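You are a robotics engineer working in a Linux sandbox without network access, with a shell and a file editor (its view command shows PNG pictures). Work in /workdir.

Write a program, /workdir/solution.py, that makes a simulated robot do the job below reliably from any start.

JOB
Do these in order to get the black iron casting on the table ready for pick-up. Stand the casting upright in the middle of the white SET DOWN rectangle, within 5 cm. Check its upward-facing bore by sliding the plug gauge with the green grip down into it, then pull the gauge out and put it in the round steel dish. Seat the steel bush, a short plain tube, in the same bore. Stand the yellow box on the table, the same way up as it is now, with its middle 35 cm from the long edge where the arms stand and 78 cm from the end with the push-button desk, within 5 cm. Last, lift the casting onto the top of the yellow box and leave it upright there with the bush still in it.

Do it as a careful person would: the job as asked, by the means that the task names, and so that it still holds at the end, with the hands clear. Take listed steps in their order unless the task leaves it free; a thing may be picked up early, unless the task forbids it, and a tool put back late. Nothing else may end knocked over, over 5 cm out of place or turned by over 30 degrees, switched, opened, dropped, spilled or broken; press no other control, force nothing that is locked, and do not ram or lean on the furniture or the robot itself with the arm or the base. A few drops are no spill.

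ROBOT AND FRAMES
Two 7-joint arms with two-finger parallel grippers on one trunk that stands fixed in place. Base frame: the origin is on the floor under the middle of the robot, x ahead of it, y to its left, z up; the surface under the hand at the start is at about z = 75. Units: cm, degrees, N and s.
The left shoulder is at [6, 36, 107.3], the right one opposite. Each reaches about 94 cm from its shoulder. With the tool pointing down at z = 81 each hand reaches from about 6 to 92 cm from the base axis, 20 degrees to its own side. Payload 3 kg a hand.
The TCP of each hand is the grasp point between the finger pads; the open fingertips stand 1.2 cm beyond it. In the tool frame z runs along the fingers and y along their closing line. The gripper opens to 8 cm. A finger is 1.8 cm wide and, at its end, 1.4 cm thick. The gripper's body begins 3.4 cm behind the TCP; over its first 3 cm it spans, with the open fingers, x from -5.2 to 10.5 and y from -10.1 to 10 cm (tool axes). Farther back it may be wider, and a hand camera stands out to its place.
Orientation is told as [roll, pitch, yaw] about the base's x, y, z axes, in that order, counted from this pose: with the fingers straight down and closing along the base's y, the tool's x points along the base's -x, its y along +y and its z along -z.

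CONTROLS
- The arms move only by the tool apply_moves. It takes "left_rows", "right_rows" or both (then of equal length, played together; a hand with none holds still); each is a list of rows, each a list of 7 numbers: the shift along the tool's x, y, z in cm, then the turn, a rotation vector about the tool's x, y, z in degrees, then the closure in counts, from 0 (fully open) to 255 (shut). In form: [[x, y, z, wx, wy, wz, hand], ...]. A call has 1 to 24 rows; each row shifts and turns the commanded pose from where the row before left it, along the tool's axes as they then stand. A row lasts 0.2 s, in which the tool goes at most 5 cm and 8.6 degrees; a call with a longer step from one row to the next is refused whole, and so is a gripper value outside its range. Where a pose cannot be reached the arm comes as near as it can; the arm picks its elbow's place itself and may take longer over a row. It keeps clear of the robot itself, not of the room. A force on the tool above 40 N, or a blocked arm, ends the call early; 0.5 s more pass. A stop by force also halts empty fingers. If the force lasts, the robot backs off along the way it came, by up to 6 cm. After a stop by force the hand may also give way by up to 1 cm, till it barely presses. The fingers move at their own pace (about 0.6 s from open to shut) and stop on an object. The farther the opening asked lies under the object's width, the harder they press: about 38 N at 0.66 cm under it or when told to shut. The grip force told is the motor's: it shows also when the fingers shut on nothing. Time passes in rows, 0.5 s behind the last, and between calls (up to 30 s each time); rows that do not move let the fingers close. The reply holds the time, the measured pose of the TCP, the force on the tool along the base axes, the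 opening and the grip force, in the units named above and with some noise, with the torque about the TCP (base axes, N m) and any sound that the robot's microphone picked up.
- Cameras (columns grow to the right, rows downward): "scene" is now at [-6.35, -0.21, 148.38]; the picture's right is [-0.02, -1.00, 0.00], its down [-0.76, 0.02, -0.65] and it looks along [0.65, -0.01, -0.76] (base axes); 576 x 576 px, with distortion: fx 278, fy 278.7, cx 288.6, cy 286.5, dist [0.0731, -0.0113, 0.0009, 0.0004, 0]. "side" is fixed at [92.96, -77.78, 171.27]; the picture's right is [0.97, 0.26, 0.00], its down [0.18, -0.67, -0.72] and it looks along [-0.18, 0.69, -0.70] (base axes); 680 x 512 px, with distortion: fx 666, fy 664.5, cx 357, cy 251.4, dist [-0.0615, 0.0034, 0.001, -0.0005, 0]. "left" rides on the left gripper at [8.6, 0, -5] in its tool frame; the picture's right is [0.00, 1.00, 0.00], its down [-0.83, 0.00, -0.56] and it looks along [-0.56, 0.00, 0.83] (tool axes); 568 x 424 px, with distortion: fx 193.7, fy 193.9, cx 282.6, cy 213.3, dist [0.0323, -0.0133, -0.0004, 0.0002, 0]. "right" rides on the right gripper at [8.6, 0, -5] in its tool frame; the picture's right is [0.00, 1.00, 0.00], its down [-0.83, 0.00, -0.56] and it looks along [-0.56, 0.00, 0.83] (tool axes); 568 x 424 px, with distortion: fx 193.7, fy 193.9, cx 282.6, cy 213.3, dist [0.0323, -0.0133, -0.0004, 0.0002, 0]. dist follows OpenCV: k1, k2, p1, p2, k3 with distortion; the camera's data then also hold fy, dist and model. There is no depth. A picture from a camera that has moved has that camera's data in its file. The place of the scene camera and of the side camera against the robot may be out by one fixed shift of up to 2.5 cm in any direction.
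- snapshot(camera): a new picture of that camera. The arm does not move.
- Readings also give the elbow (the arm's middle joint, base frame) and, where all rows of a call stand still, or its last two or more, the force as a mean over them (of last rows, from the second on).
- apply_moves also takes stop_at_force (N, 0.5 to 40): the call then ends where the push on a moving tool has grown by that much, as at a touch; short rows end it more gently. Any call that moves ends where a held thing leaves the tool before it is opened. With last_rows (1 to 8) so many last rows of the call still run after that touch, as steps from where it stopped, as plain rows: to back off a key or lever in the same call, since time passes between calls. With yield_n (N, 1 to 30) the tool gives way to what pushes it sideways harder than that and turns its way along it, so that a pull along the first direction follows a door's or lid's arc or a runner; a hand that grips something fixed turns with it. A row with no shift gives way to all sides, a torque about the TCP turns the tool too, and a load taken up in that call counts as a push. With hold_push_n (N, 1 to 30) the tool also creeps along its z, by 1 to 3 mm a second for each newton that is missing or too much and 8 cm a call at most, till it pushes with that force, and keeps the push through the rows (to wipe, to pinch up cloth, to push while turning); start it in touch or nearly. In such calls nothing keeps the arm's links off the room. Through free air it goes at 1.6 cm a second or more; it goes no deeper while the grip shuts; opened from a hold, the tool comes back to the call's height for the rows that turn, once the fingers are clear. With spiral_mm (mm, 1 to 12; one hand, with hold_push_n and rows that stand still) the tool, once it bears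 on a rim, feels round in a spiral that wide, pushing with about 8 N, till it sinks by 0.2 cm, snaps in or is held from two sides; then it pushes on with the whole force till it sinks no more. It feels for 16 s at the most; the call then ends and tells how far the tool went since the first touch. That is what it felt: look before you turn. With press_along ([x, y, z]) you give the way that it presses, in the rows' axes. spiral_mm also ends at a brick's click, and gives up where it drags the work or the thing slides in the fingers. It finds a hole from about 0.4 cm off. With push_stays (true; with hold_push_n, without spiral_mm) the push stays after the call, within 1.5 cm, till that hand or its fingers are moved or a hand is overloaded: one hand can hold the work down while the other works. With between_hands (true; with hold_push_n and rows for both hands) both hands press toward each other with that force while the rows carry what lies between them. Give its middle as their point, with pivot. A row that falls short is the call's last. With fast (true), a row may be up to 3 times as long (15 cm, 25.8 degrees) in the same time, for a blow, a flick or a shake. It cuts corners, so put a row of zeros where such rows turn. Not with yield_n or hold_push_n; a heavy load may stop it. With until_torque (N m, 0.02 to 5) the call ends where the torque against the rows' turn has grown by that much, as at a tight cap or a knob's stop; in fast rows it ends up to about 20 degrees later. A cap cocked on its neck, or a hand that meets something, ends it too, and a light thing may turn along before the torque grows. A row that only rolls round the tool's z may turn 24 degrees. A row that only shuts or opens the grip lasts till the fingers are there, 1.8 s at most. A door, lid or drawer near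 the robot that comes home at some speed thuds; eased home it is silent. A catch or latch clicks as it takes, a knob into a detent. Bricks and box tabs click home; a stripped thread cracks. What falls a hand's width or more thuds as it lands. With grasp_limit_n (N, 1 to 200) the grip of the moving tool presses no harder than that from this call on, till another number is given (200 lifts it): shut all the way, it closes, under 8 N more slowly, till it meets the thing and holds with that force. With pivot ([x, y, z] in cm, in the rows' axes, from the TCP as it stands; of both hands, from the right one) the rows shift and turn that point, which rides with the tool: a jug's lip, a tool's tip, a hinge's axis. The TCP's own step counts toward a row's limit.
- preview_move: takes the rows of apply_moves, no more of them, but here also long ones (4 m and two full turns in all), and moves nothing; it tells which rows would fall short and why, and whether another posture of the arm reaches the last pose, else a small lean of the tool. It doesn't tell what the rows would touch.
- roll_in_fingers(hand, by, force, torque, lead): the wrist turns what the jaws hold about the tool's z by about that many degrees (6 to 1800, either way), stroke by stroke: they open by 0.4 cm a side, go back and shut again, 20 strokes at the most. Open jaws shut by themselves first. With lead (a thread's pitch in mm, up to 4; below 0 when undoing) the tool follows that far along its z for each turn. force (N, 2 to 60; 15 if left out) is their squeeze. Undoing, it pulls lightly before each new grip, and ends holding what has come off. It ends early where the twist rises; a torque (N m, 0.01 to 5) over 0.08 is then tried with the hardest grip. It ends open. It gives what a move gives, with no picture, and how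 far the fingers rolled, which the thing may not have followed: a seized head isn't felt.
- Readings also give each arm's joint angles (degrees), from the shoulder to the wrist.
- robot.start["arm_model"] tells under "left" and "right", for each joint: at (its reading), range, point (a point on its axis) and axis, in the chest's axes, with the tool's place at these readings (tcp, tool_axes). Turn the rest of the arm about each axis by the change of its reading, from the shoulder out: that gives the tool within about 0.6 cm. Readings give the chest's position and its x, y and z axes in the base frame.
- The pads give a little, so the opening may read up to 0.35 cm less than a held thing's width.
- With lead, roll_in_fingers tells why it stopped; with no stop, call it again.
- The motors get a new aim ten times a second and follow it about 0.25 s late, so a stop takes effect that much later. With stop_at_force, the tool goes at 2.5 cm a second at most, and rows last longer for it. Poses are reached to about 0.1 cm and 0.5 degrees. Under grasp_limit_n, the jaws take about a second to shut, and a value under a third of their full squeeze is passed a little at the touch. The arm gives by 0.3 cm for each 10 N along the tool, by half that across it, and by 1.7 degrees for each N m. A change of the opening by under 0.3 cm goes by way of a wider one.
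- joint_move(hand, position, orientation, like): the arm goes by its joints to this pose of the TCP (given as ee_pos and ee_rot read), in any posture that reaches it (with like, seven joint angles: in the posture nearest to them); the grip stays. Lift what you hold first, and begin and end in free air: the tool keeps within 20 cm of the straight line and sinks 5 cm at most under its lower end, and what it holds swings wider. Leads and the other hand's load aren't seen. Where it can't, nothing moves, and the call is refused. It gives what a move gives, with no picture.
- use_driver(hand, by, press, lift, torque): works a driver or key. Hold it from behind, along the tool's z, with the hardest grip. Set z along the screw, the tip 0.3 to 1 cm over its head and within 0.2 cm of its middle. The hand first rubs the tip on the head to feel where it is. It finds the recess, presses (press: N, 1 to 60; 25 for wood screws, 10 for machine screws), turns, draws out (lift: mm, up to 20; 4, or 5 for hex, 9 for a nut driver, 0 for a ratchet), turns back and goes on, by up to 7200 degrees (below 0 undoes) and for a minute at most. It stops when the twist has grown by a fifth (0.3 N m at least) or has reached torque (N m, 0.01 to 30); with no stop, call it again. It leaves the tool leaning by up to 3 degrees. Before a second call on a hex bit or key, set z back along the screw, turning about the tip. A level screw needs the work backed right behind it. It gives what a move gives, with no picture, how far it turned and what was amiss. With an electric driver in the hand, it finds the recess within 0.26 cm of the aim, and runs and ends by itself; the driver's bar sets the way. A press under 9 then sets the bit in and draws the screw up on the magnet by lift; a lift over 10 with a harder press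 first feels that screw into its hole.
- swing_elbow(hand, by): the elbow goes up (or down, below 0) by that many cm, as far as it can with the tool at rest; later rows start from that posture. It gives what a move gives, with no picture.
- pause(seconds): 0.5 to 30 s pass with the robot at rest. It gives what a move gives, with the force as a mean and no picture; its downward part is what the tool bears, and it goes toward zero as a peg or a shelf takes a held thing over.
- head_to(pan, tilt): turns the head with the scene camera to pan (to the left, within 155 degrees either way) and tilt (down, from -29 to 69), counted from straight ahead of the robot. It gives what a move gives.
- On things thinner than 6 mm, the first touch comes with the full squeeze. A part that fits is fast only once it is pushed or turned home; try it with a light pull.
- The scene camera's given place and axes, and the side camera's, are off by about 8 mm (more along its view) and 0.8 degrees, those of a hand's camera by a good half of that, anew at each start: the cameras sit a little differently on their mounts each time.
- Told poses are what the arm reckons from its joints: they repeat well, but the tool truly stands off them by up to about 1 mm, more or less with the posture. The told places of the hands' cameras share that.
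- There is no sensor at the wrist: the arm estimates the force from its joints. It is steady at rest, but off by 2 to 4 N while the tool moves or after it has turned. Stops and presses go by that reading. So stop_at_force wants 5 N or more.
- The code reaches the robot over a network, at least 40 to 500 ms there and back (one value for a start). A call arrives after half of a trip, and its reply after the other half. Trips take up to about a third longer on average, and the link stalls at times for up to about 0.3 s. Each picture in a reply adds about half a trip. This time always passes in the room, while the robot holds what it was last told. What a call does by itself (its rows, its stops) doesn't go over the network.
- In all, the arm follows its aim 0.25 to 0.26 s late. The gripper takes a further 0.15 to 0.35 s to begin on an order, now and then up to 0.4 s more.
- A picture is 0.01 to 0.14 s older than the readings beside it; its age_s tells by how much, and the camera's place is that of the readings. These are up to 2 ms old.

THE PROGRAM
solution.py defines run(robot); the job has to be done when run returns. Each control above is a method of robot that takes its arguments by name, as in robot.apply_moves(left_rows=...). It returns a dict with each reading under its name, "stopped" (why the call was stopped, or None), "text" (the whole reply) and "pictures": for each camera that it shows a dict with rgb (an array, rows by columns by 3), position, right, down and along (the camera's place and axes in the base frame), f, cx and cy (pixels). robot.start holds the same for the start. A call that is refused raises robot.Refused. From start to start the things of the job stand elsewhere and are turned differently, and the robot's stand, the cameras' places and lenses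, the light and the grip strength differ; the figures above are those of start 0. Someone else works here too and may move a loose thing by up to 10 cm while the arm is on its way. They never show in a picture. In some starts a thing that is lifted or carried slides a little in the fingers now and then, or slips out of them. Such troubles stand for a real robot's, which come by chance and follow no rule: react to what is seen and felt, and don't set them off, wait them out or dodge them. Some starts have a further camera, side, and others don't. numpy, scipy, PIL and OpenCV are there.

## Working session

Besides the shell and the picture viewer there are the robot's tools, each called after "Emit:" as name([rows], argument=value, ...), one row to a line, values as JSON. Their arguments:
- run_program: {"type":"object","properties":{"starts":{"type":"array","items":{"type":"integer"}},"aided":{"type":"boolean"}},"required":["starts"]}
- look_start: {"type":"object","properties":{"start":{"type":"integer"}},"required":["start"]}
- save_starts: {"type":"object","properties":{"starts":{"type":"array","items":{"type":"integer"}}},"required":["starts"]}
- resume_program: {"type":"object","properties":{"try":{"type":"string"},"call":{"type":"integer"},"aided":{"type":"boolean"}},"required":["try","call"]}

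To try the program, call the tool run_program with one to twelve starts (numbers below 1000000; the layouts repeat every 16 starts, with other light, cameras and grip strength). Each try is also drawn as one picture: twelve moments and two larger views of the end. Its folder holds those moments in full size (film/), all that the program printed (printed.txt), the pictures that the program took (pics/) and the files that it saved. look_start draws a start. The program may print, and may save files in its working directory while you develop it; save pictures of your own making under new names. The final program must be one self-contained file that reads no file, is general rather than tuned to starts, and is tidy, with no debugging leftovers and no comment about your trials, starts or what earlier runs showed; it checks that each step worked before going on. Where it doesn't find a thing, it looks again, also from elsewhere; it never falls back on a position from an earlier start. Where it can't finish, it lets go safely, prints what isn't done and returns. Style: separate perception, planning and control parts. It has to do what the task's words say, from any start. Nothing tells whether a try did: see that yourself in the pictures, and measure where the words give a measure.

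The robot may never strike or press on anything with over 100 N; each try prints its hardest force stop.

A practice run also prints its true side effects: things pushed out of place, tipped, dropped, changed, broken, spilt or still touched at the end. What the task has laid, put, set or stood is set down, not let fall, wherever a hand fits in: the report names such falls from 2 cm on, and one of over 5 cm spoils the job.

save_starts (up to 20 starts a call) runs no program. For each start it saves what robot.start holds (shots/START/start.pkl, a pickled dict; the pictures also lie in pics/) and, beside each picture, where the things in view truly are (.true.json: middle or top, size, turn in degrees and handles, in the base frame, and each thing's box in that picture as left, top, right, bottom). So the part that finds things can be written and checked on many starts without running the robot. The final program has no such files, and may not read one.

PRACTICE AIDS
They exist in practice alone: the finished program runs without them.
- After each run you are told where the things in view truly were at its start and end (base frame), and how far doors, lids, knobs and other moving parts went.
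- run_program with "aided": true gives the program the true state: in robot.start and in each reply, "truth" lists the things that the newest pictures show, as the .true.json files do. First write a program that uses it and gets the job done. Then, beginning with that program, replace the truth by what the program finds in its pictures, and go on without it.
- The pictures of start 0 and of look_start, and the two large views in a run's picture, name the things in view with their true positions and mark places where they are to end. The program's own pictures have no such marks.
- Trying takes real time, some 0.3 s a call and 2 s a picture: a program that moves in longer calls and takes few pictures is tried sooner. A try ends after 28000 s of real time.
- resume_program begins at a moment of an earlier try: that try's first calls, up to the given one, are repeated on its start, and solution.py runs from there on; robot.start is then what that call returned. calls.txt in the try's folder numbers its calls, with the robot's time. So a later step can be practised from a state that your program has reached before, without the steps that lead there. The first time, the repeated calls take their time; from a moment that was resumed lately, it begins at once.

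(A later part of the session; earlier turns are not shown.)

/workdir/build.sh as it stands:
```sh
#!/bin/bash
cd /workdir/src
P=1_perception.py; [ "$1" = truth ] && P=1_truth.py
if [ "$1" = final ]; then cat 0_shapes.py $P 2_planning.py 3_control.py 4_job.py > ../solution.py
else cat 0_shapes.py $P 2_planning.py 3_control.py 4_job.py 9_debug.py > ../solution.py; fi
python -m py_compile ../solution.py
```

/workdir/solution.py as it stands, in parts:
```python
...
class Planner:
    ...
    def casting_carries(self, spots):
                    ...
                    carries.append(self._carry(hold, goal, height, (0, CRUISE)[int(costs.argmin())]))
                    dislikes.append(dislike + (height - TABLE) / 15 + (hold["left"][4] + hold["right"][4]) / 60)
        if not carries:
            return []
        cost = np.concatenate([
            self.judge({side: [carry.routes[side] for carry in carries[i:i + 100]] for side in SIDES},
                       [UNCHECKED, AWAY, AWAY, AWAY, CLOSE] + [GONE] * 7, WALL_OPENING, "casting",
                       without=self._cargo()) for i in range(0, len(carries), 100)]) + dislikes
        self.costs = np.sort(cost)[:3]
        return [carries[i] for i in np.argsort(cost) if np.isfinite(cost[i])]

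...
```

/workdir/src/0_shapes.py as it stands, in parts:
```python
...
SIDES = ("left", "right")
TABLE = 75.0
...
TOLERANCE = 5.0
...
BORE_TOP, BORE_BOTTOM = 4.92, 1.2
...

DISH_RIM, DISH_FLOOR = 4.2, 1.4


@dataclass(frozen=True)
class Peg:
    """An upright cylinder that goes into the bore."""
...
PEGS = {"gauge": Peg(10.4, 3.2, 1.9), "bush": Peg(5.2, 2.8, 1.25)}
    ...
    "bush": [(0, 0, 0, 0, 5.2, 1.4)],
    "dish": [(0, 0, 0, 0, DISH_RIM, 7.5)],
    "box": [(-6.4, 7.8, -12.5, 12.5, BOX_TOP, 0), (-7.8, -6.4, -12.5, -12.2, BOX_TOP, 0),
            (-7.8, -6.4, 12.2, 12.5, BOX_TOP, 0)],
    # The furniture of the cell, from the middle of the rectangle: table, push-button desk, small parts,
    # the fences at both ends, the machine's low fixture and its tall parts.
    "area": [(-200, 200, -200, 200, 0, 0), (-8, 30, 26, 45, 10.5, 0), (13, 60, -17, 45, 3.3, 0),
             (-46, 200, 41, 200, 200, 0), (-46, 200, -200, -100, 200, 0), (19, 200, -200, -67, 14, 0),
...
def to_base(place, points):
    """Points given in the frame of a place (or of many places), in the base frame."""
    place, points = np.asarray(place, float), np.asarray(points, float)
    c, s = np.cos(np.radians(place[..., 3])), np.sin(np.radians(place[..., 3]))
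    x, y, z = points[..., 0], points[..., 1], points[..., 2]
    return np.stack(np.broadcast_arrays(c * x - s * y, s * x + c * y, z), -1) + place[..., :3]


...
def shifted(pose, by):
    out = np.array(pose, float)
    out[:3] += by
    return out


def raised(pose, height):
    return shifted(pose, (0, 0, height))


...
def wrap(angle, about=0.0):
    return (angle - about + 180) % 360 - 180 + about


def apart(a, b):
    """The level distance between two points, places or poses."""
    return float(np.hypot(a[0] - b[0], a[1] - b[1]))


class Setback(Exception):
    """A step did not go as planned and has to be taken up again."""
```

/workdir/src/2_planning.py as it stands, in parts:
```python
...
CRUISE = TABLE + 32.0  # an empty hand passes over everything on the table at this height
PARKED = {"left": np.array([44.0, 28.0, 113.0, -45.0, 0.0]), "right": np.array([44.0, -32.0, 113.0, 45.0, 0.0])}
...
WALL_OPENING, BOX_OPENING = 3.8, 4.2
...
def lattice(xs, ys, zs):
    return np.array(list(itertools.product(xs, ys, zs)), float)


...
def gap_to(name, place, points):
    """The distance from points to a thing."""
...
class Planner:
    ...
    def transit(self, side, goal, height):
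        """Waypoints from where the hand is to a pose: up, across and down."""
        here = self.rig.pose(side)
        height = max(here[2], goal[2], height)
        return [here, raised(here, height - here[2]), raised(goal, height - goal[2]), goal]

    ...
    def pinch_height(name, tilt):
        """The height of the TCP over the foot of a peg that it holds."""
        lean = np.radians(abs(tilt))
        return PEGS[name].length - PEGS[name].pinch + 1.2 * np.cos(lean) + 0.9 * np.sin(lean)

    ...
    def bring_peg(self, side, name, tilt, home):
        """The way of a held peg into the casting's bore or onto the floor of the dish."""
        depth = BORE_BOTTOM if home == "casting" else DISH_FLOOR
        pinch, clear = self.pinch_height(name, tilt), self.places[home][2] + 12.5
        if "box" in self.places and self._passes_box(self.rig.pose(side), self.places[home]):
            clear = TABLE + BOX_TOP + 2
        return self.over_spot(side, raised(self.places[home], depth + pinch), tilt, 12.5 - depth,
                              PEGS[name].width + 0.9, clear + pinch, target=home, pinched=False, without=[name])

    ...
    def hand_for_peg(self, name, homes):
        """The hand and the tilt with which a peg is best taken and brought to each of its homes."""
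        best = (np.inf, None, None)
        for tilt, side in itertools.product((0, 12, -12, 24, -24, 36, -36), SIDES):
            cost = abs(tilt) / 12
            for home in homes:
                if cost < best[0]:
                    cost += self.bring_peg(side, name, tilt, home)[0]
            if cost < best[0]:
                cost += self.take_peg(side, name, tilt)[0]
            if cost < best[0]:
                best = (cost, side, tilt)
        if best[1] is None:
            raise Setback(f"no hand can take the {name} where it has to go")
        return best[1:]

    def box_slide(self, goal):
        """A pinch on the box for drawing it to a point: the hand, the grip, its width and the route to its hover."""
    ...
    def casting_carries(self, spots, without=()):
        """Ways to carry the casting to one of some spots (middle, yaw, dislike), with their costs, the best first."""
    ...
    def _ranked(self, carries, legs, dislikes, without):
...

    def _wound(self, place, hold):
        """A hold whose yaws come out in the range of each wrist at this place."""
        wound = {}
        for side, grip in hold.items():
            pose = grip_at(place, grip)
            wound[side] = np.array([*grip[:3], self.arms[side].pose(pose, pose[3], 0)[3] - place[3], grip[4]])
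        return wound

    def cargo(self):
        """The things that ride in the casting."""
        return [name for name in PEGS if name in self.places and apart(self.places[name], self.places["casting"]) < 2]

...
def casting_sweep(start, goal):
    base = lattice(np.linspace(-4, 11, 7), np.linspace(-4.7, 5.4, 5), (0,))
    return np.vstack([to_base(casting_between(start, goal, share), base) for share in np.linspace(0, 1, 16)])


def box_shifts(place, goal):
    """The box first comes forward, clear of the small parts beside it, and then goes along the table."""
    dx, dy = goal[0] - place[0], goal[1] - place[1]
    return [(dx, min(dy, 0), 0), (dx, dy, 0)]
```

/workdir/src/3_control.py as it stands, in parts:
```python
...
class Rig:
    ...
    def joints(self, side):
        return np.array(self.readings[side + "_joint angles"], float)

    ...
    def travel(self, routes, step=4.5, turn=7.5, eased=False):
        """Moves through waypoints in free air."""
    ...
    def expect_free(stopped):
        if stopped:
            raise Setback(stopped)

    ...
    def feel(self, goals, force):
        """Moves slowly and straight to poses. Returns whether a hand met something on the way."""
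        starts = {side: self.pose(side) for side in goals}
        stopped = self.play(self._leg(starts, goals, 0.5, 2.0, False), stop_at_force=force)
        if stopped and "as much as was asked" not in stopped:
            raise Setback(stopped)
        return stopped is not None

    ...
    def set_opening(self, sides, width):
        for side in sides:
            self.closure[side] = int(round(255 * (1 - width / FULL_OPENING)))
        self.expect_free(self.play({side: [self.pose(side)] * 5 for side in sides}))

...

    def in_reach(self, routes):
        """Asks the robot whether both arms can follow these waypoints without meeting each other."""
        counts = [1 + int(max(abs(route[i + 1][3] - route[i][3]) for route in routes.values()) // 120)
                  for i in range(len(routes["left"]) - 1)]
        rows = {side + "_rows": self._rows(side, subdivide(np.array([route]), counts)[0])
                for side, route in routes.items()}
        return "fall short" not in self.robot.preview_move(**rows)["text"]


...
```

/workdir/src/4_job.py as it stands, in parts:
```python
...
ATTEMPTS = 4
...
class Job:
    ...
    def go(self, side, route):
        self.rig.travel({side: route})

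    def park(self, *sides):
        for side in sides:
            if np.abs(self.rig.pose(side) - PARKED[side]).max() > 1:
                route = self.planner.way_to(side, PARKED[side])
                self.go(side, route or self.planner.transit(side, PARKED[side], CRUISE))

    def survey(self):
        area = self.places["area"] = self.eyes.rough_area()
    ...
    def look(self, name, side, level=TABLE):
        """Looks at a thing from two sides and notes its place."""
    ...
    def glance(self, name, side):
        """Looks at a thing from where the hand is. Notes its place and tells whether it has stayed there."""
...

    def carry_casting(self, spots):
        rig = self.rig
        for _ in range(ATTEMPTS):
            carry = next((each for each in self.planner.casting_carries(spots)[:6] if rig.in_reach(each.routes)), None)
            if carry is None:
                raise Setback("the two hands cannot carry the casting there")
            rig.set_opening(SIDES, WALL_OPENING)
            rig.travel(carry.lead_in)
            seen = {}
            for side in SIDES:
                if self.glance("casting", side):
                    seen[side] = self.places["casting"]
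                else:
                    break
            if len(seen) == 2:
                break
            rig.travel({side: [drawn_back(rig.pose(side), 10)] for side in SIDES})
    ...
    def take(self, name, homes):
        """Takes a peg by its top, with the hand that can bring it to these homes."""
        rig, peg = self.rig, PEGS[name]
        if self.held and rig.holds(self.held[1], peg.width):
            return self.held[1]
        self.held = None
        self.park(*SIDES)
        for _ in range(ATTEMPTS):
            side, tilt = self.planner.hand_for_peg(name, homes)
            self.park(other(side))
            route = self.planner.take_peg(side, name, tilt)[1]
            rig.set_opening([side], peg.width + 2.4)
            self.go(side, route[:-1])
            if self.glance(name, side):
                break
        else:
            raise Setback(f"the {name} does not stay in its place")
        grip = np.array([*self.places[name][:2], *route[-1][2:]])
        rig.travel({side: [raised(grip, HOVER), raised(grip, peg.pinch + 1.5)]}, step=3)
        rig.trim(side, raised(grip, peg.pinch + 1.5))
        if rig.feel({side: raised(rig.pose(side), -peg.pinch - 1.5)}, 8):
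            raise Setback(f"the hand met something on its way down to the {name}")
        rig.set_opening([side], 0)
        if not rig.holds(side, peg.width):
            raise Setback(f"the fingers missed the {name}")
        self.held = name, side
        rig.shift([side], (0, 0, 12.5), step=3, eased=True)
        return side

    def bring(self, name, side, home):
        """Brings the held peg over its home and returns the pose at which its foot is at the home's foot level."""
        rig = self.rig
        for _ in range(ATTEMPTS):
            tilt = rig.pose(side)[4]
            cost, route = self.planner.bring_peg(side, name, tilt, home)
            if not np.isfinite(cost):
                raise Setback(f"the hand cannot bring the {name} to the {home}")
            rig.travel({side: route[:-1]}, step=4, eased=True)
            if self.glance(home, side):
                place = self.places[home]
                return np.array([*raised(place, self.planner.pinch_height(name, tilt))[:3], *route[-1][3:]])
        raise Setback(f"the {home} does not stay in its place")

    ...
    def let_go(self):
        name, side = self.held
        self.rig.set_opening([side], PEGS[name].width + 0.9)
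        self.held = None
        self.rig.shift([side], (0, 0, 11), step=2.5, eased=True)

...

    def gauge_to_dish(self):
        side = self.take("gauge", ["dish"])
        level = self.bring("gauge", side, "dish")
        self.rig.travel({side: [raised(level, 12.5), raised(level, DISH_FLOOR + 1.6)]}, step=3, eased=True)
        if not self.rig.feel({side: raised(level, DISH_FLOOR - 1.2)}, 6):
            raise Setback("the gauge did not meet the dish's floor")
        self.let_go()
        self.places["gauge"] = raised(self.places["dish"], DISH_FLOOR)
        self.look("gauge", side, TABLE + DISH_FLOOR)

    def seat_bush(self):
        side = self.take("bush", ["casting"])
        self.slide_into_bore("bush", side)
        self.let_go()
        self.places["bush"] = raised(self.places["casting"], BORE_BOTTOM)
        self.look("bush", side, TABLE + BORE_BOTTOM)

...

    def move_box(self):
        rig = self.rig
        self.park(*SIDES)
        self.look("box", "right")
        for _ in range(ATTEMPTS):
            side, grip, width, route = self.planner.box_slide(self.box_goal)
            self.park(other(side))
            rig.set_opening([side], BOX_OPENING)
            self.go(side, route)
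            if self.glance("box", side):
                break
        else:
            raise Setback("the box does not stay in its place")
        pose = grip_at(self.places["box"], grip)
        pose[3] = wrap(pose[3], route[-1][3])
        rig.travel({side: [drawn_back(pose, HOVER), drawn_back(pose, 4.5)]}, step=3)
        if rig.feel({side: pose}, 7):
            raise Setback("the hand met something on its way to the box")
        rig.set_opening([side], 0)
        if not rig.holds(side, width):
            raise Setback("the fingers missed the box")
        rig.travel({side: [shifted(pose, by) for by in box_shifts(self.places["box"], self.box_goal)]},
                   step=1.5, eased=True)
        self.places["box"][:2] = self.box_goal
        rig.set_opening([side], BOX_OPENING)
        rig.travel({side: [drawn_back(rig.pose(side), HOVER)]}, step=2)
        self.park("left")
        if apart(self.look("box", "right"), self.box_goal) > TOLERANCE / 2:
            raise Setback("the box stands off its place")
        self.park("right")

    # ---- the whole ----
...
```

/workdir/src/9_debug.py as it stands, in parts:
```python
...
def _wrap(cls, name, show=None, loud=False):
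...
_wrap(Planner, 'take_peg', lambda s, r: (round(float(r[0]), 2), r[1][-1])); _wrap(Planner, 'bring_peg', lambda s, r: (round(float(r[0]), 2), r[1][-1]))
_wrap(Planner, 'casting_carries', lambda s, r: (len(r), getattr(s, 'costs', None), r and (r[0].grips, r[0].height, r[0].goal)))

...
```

View /workdir/v/mos.png

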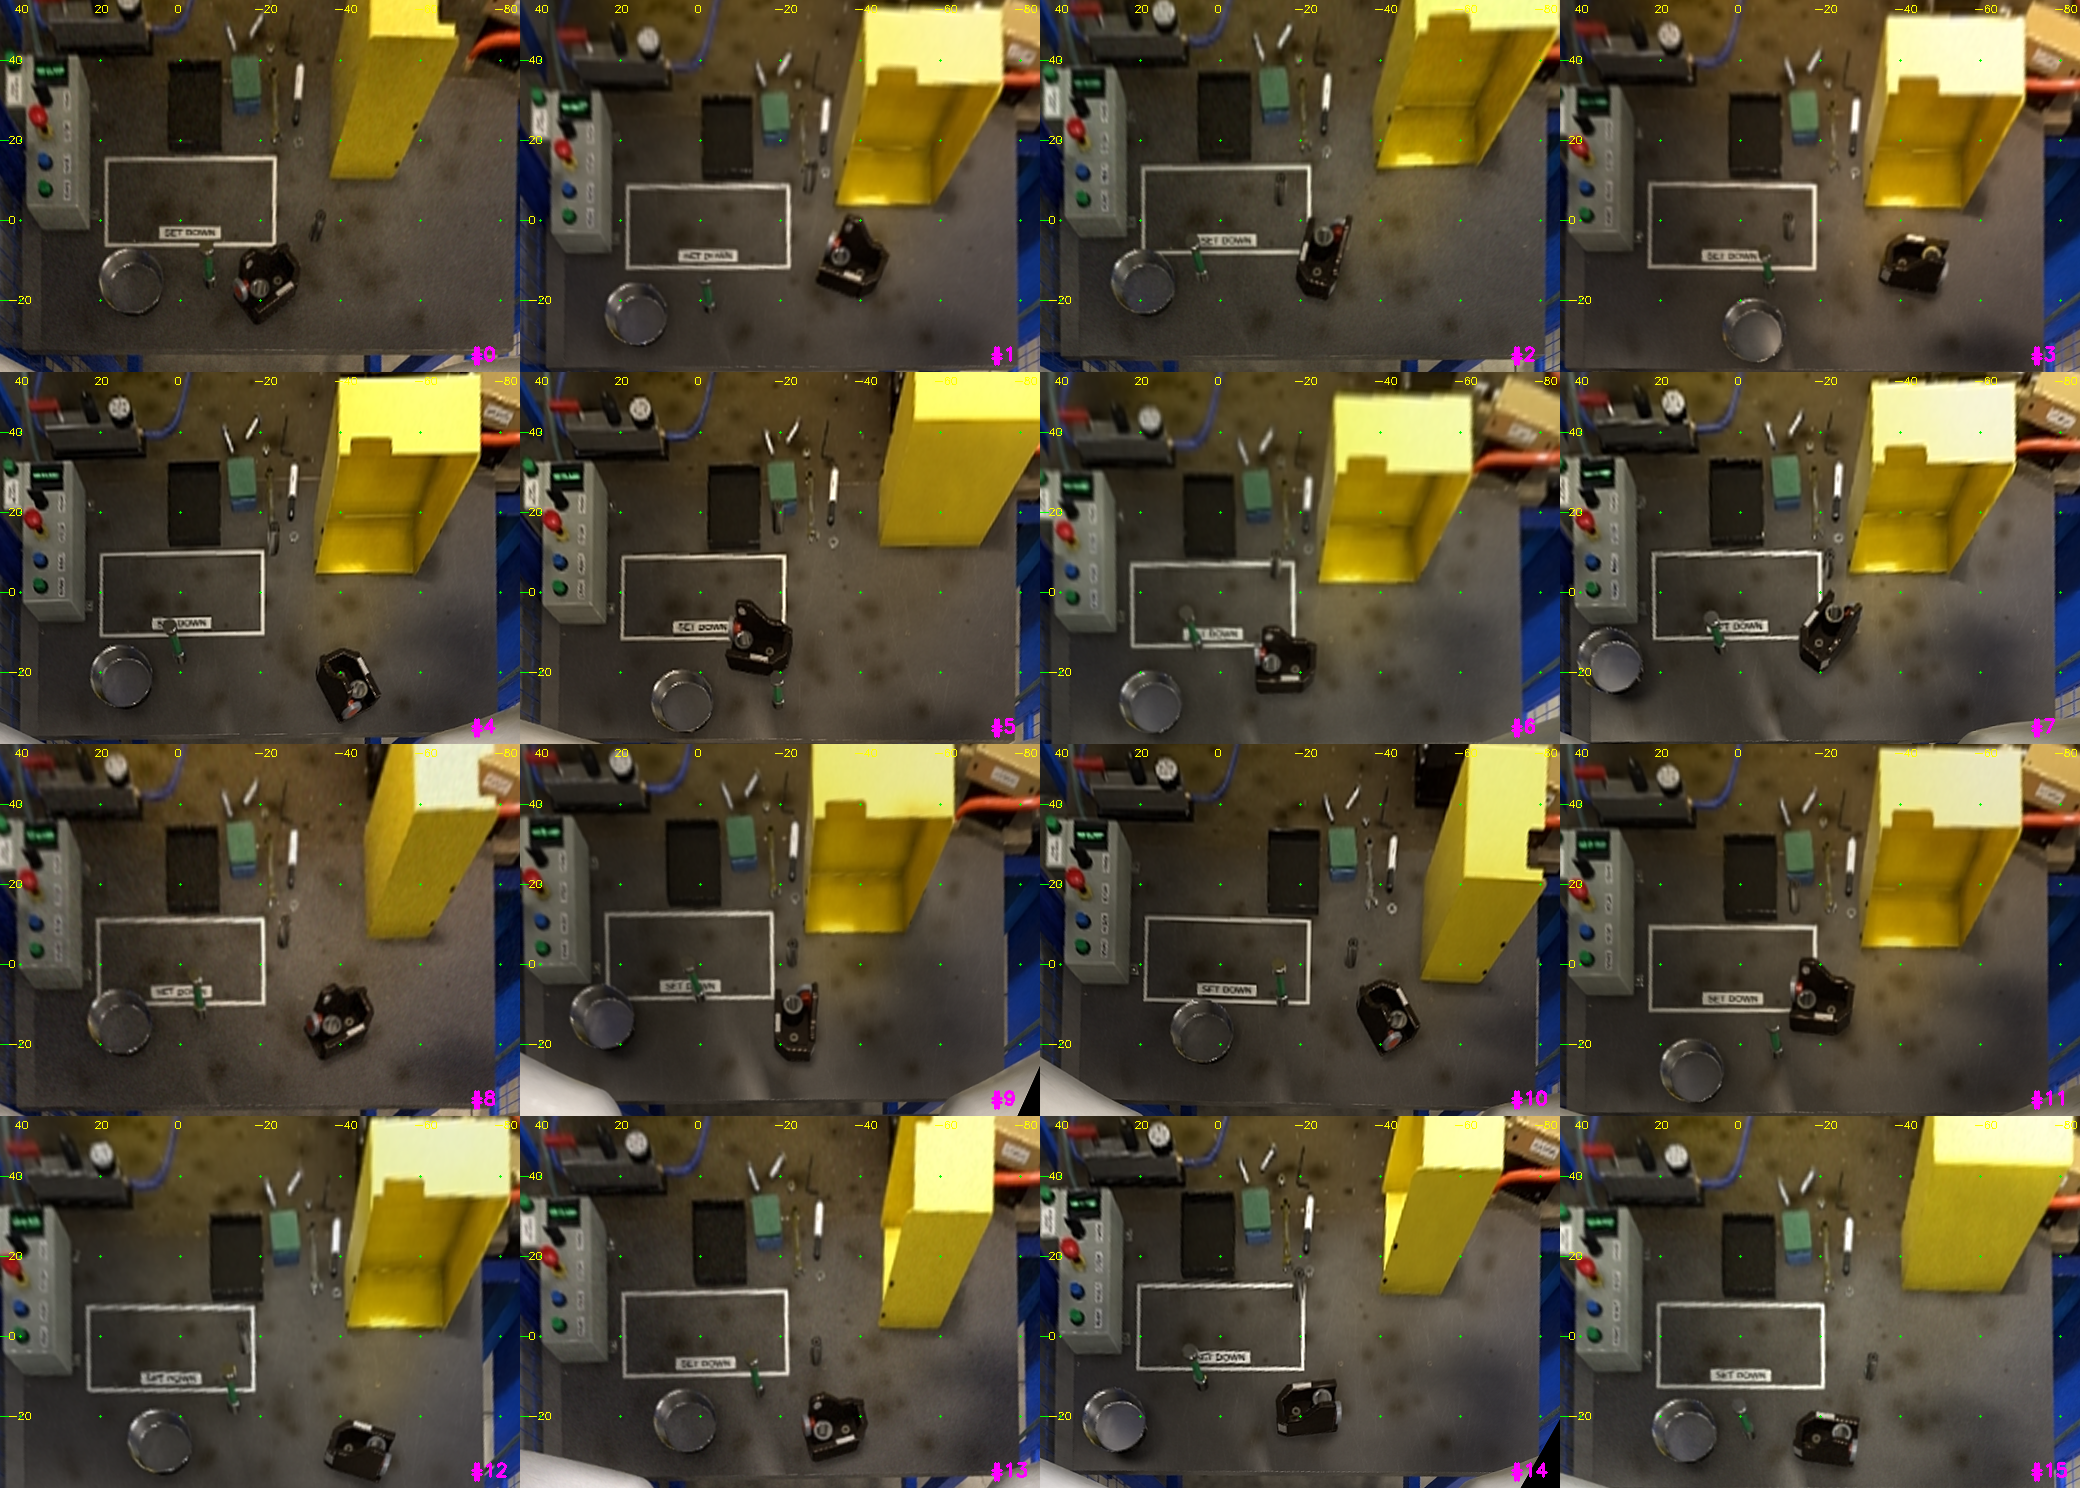

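```bash
cd /workdir; python - <<'EOF'
p='src/0_shapes.py'; s=open(p).read()
s=s.replace('''DISH_RIM, DISH_FLOOR = 4.2, 1.4
''','''DISH_RIM, DISH_FLOOR = 4.2, 1.4

# How high a peg's foot stands in each of its homes. A spot is a free place on the table.
SEATS = {"casting": BORE_BOTTOM, "dish": DISH_FLOOR, "spot": 0.0}
''')
s=s.replace('''    "dish": [(0, 0, 0, 0, DISH_RIM, 7.5)],
''','''    "dish": [(0, 0, 0, 0, DISH_RIM, 7.5)],
    "spot": [],
''')
s=s.replace("(13, 60, -17, 45, 3.3, 0)","(13, 60, -17, 45, 3.3, 0), (19, 32, -36, -17, 3.3, 0)")
open(p,'w').write(s)

p='src/2_planning.py'; s=open(p).read()
s=s.replace('''        depth = BORE_BOTTOM if home == "casting" else DISH_FLOOR
        pinch, clear = self.pinch_height(name, tilt), self.places[home][2] + 12.5
''','''        depth, pinch, clear = SEATS[home], self.pinch_height(name, tilt), self.places[home][2] + 12.5
''')
s=s.replace("into the casting's bore or onto the floor of the dish.","down into one of its homes.")
s=s.replace('''    def _wound(self, place, hold):''','''    def blockers(self, spots):
        """The things that are best put aside before the casting is carried, and the carries that are then open."""
        loose = [name for name in (*PEGS, "box") if name not in self.cargo() and self.places[name][2] == TABLE
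                 and spots[0][0][2] == TABLE]
        best = (np.inf, (), [])
        for names in (names for count in range(len(loose) + 1) for names in itertools.combinations(loose, count)):
            if best[0] > 5 * len(names) + 3:
                ranked = self.casting_carries(spots, names)
                if ranked and ranked[0][0] + 5 * len(names) < best[0]:
                    best = (ranked[0][0] + 5 * len(names), names, [carry for _, carry in ranked])
        return best[1:]

    def places_aside(self, name, carry, without):
        """Free places near a thing where it is out of a carry's way, the nearest first."""
        home, area, free = self.places[name], self.places["area"], []
        if name == "box":
            shifts = [(x, y, 0) for x in (0, 2.5, 4, 6) for y in (0, -3, -6)]
            outline, room = lattice((-7.8, 0, 7.8), np.linspace(-12.5, 12.5, 7), (2,)), 1.0
        else:
            shifts = [to_base([0, 0, 0, turn], (way, 0, 0)) for way in (8, 13, 18, 24) for turn in range(0, 360, 30)]
            outline, room = np.array([(0, 0, 2.0)]), 7.0
        sweep = casting_sweep(self.places["casting"], carry.goal)
        sweep[:, 2] = carry.height
        sweep = np.vstack([sweep, casting_sweep(carry.goal, carry.goal)])
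        for shift in shifts:
            place = shifted(home, shift)
            if name != "box" and not (-30 < place[0] - area[0] < 5 and -65 < place[1] - area[1] < 15):
                continue
            gaps = {other: gap_to(other, self.places[other], to_base(place, outline)).min()
                    for other in self.places if other != name}
            if gaps.pop("area") > 1 and min(gaps.values()) > room and gap_to(name, place, sweep).min() > room + 2:
                self.places[name] = place
                free += [(cost + np.linalg.norm(shift) / (3 if name == "box" else 12), place)
                         for cost, _ in self._ranked([carry], 12, [0], without)]
                self.places[name] = home
        return [place for _, place in sorted(free, key=lambda each: each[0])]

    def _wound(self, place, hold):''')
s=s.replace("        self.costs = np.sort(cost)[:3]\n","")
open(p,'w').write(s)

p='src/3_control.py'; s=open(p).read()
s=s.replace('''    def in_reach(self, routes):''','''    def set_posture(self, side, posture):
        """Swings the elbow while the hand stays where it is."""
        if np.abs(self.joints(side) - posture).max() > 6:
            pose = self.pose(side)
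            self.readings = self.robot.joint_move(
                hand=side, position=[float(value) for value in pose[:3]],
                orientation=[0.0, float(-pose[4]), float(wrap(pose[3]))], like=[float(q) for q in posture])
            self.expect_free(self.readings["stopped"])

    def in_reach(self, routes):''')
open(p,'w').write(s)

p='src/4_job.py'; s=open(p).read()
s=s.replace('''                self.go(side, route or self.planner.transit(side, PARKED[side], CRUISE))
''','''                self.go(side, route or self.planner.transit(side, PARKED[side], CRUISE))
            self.rig.set_posture(side, self.planner.arms[side].rest[0])
''')
old=s[s.index('    def carry_casting'):s.index('            seen = {}')]
s=s.replace(old,'''    def plan_carry(self, spots):
        """Clears the way for the casting if need be, and returns a carry for which the arms stand ready."""
        self.park(*SIDES)
        blockers, carries = self.planner.blockers(spots)
        for count, name in enumerate(blockers):
            self.put_aside(name, self.planner.places_aside(name, carries[0], blockers[count + 1:]))
        if blockers:
            self.park(*SIDES)
            carries = [carry for _, carry in self.planner.casting_carries(spots)]
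        for carry in carries[:25]:
            for side in SIDES:
                self.rig.set_posture(side, carry.postures[side])
            if self.rig.in_reach(carry.routes):
                return carry
        raise Setback("the two hands cannot carry the casting there")

    def put_aside(self, name, places):
        for place in places[:6]:
            if name == "box":
                return self.draw_box(place[:2])
            self.places["spot"] = place
            if self.planner.hand_for_peg(name, ["spot"]):
                return self.stand(name, "spot")
        raise Setback(f"the {name} is in the way, and there is no place for it")

    def carry_casting(self, spots):
        rig = self.rig
        for _ in range(ATTEMPTS):
            carry = self.plan_carry(spots)
            rig.set_opening(SIDES, WALL_OPENING)
            rig.travel({side: route[:5] for side, route in carry.routes.items()})
''')
s=s.replace('_cargo','cargo')
s=s.replace('''            side, tilt = self.planner.hand_for_peg(name, homes)
''','''            choice = self.planner.hand_for_peg(name, homes)
            if not choice:
                raise Setback(f"no hand can take the {name} where it has to go")
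            side, tilt = choice
''')
s=s.replace('''            if self.glance(home, side):''','''            if home == "spot" or self.glance(home, side):''')
old=s[s.index('    def gauge_to_dish'):s.index('    def seat_bush')]
s=s.replace(old,'''    def stand(self, name, home):
        """Stands a peg in the dish or on a spot of the table."""
        side, seat = self.take(name, [home]), SEATS[home]
        level = self.bring(name, side, home)
        self.rig.travel({side: [raised(level, 12.5), raised(level, seat + 1.6)]}, step=3, eased=True)
        if not self.rig.feel({side: raised(level, seat - 1.2)}, 6):
            raise Setback(f"the {name} found nothing to stand on")
        self.let_go()
        self.places[name] = raised(self.places[home], seat)
        self.look(name, side, TABLE + seat)

    def gauge_to_dish(self):
        self.stand("gauge", "dish")

''')
s=s.replace('''    def move_box(self):
        rig = self.rig
''','''    def draw_box(self, goal):
        rig = self.rig
''')
s=s.replace("self.planner.box_slide(self.box_goal)","self.planner.box_slide(goal)").replace('box_shifts(self.places["box"], self.box_goal)','box_shifts(self.places["box"], goal)').replace('self.places["box"][:2] = self.box_goal','self.places["box"][:2] = goal')
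s=s.replace('''        if apart(self.look("box", "right"), self.box_goal) > TOLERANCE / 2:
            raise Setback("the box stands off its place")
        self.park("right")
''','''        self.look("box", "right")

    def move_box(self):
        self.draw_box(self.box_goal)
        if apart(self.places["box"], self.box_goal) > TOLERANCE / 2:
            raise Setback("the box stands off its place")
''')
open(p,'w').write(s)
p='src/2_planning.py'; s=open(p).read()
s=s.replace('''        if best[1] is None:
            raise Setback(f"no hand can take the {name} where it has to go")
        return best[1:]
''','''        return best[1] and best[1:]
''').replace("best taken and brought to each of its homes.","best taken and brought to each of its homes, or None.")
open(p,'w').write(s)
p='src/9_debug.py'; s=open(p).read()
s=s.replace("(len(r), getattr(s, 'costs', None), r and (r[0].grips, r[0].height, r[0].goal)))","(len(r), r and (round(r[0][0], 1), r[0][1].grips, r[0][1].height, r[0][1].goal)))\n_wrap(Planner, 'blockers', lambda s, r: r[0]); _wrap(Planner, 'places_aside', lambda s, r: r[:2])")
open(p,'w').write(s)
EOF
./build.sh truth
```

```text
(no output)
```

Emit:
run_program(starts=[0], aided=true)

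```text
start 0: the program ran to its end; ended at 289 s after 138 calls; force stops 0; side effects: none; picture: runs/017_start0/film.png
truly, at the start (base frame, cm): iron casting middle [43.8, -7.3, 79.9], turned -53.0 degrees; fixture table set-down area top [66.0, 12.0, 75.0], turned -180.0 degrees; plug gauge middle [46.2, 7.0, 80.2], turned 77.0 degrees; bore top [41.4, -4.7, 76.2], turned -53.0 degrees; steel parts dish middle [43.7, 25.0, 77.1], turned 170.0 degrees; steel bush middle [57.4, -18.4, 77.6], turned 65.0 degrees; yellow box middle [83.9, -29.7, 85.8], turned 89.0 degrees; fixture table top [88.0, -2.0, 75.0], turned -180.0 degrees
truly, at the end (base frame, cm): iron casting middle [65.0, -24.4, 101.5], turned -62.0 degrees; fixture table set-down area top [66.0, 12.0, 75.0], turned -180.0 degrees; plug gauge middle [43.7, 25.0, 81.6], turned 152.0 degrees; bore top [63.0, -21.6, 97.8], turned -62.0 degrees; steel parts dish middle [43.7, 25.0, 77.1], turned 170.0 degrees; steel bush middle [63.1, -21.6, 100.4], turned -177.0 degrees; yellow box middle [65.0, -25.3, 85.8], turned 88.0 degrees; fixture table top [88.0, -2.0, 75.0], turned -180.0 degrees; outer green start button middle [62.5, 43.7, 81.8], slid to -0.0 (shut 0.0, open 0.4); blue reset button middle [68.5, 43.7, 81.8], slid to -0.0 (shut 0.0, open 0.4)
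truly, parts that move: outer green start button slides from 0 (shut) to 4 (open) mm: -0 at the start, -0 to -0 on the way, -0 at the end; blue reset button slides from 0 (shut) to 4 (open) mm: -0 at the start, -0 to -0 on the way, -0 at the end; red emergency stop slides from 0 (shut) to 8 (open) mm: 0 at the start, 0 to 0 on the way, 0 at the end; power switch turns from 0 (shut) to 90 (open) degrees: 90 at the start, 90 to 90 on the way, 90 at the end; pressure knob turns from 0 (shut) to 240 (open) degrees: 150 at the start, 150 to 150 on the way, 150 at the end; marking punch slides from 0 (shut) to 52 (open) mm: 0 at the start, 0 to 0 on the way, 0 at the end
```

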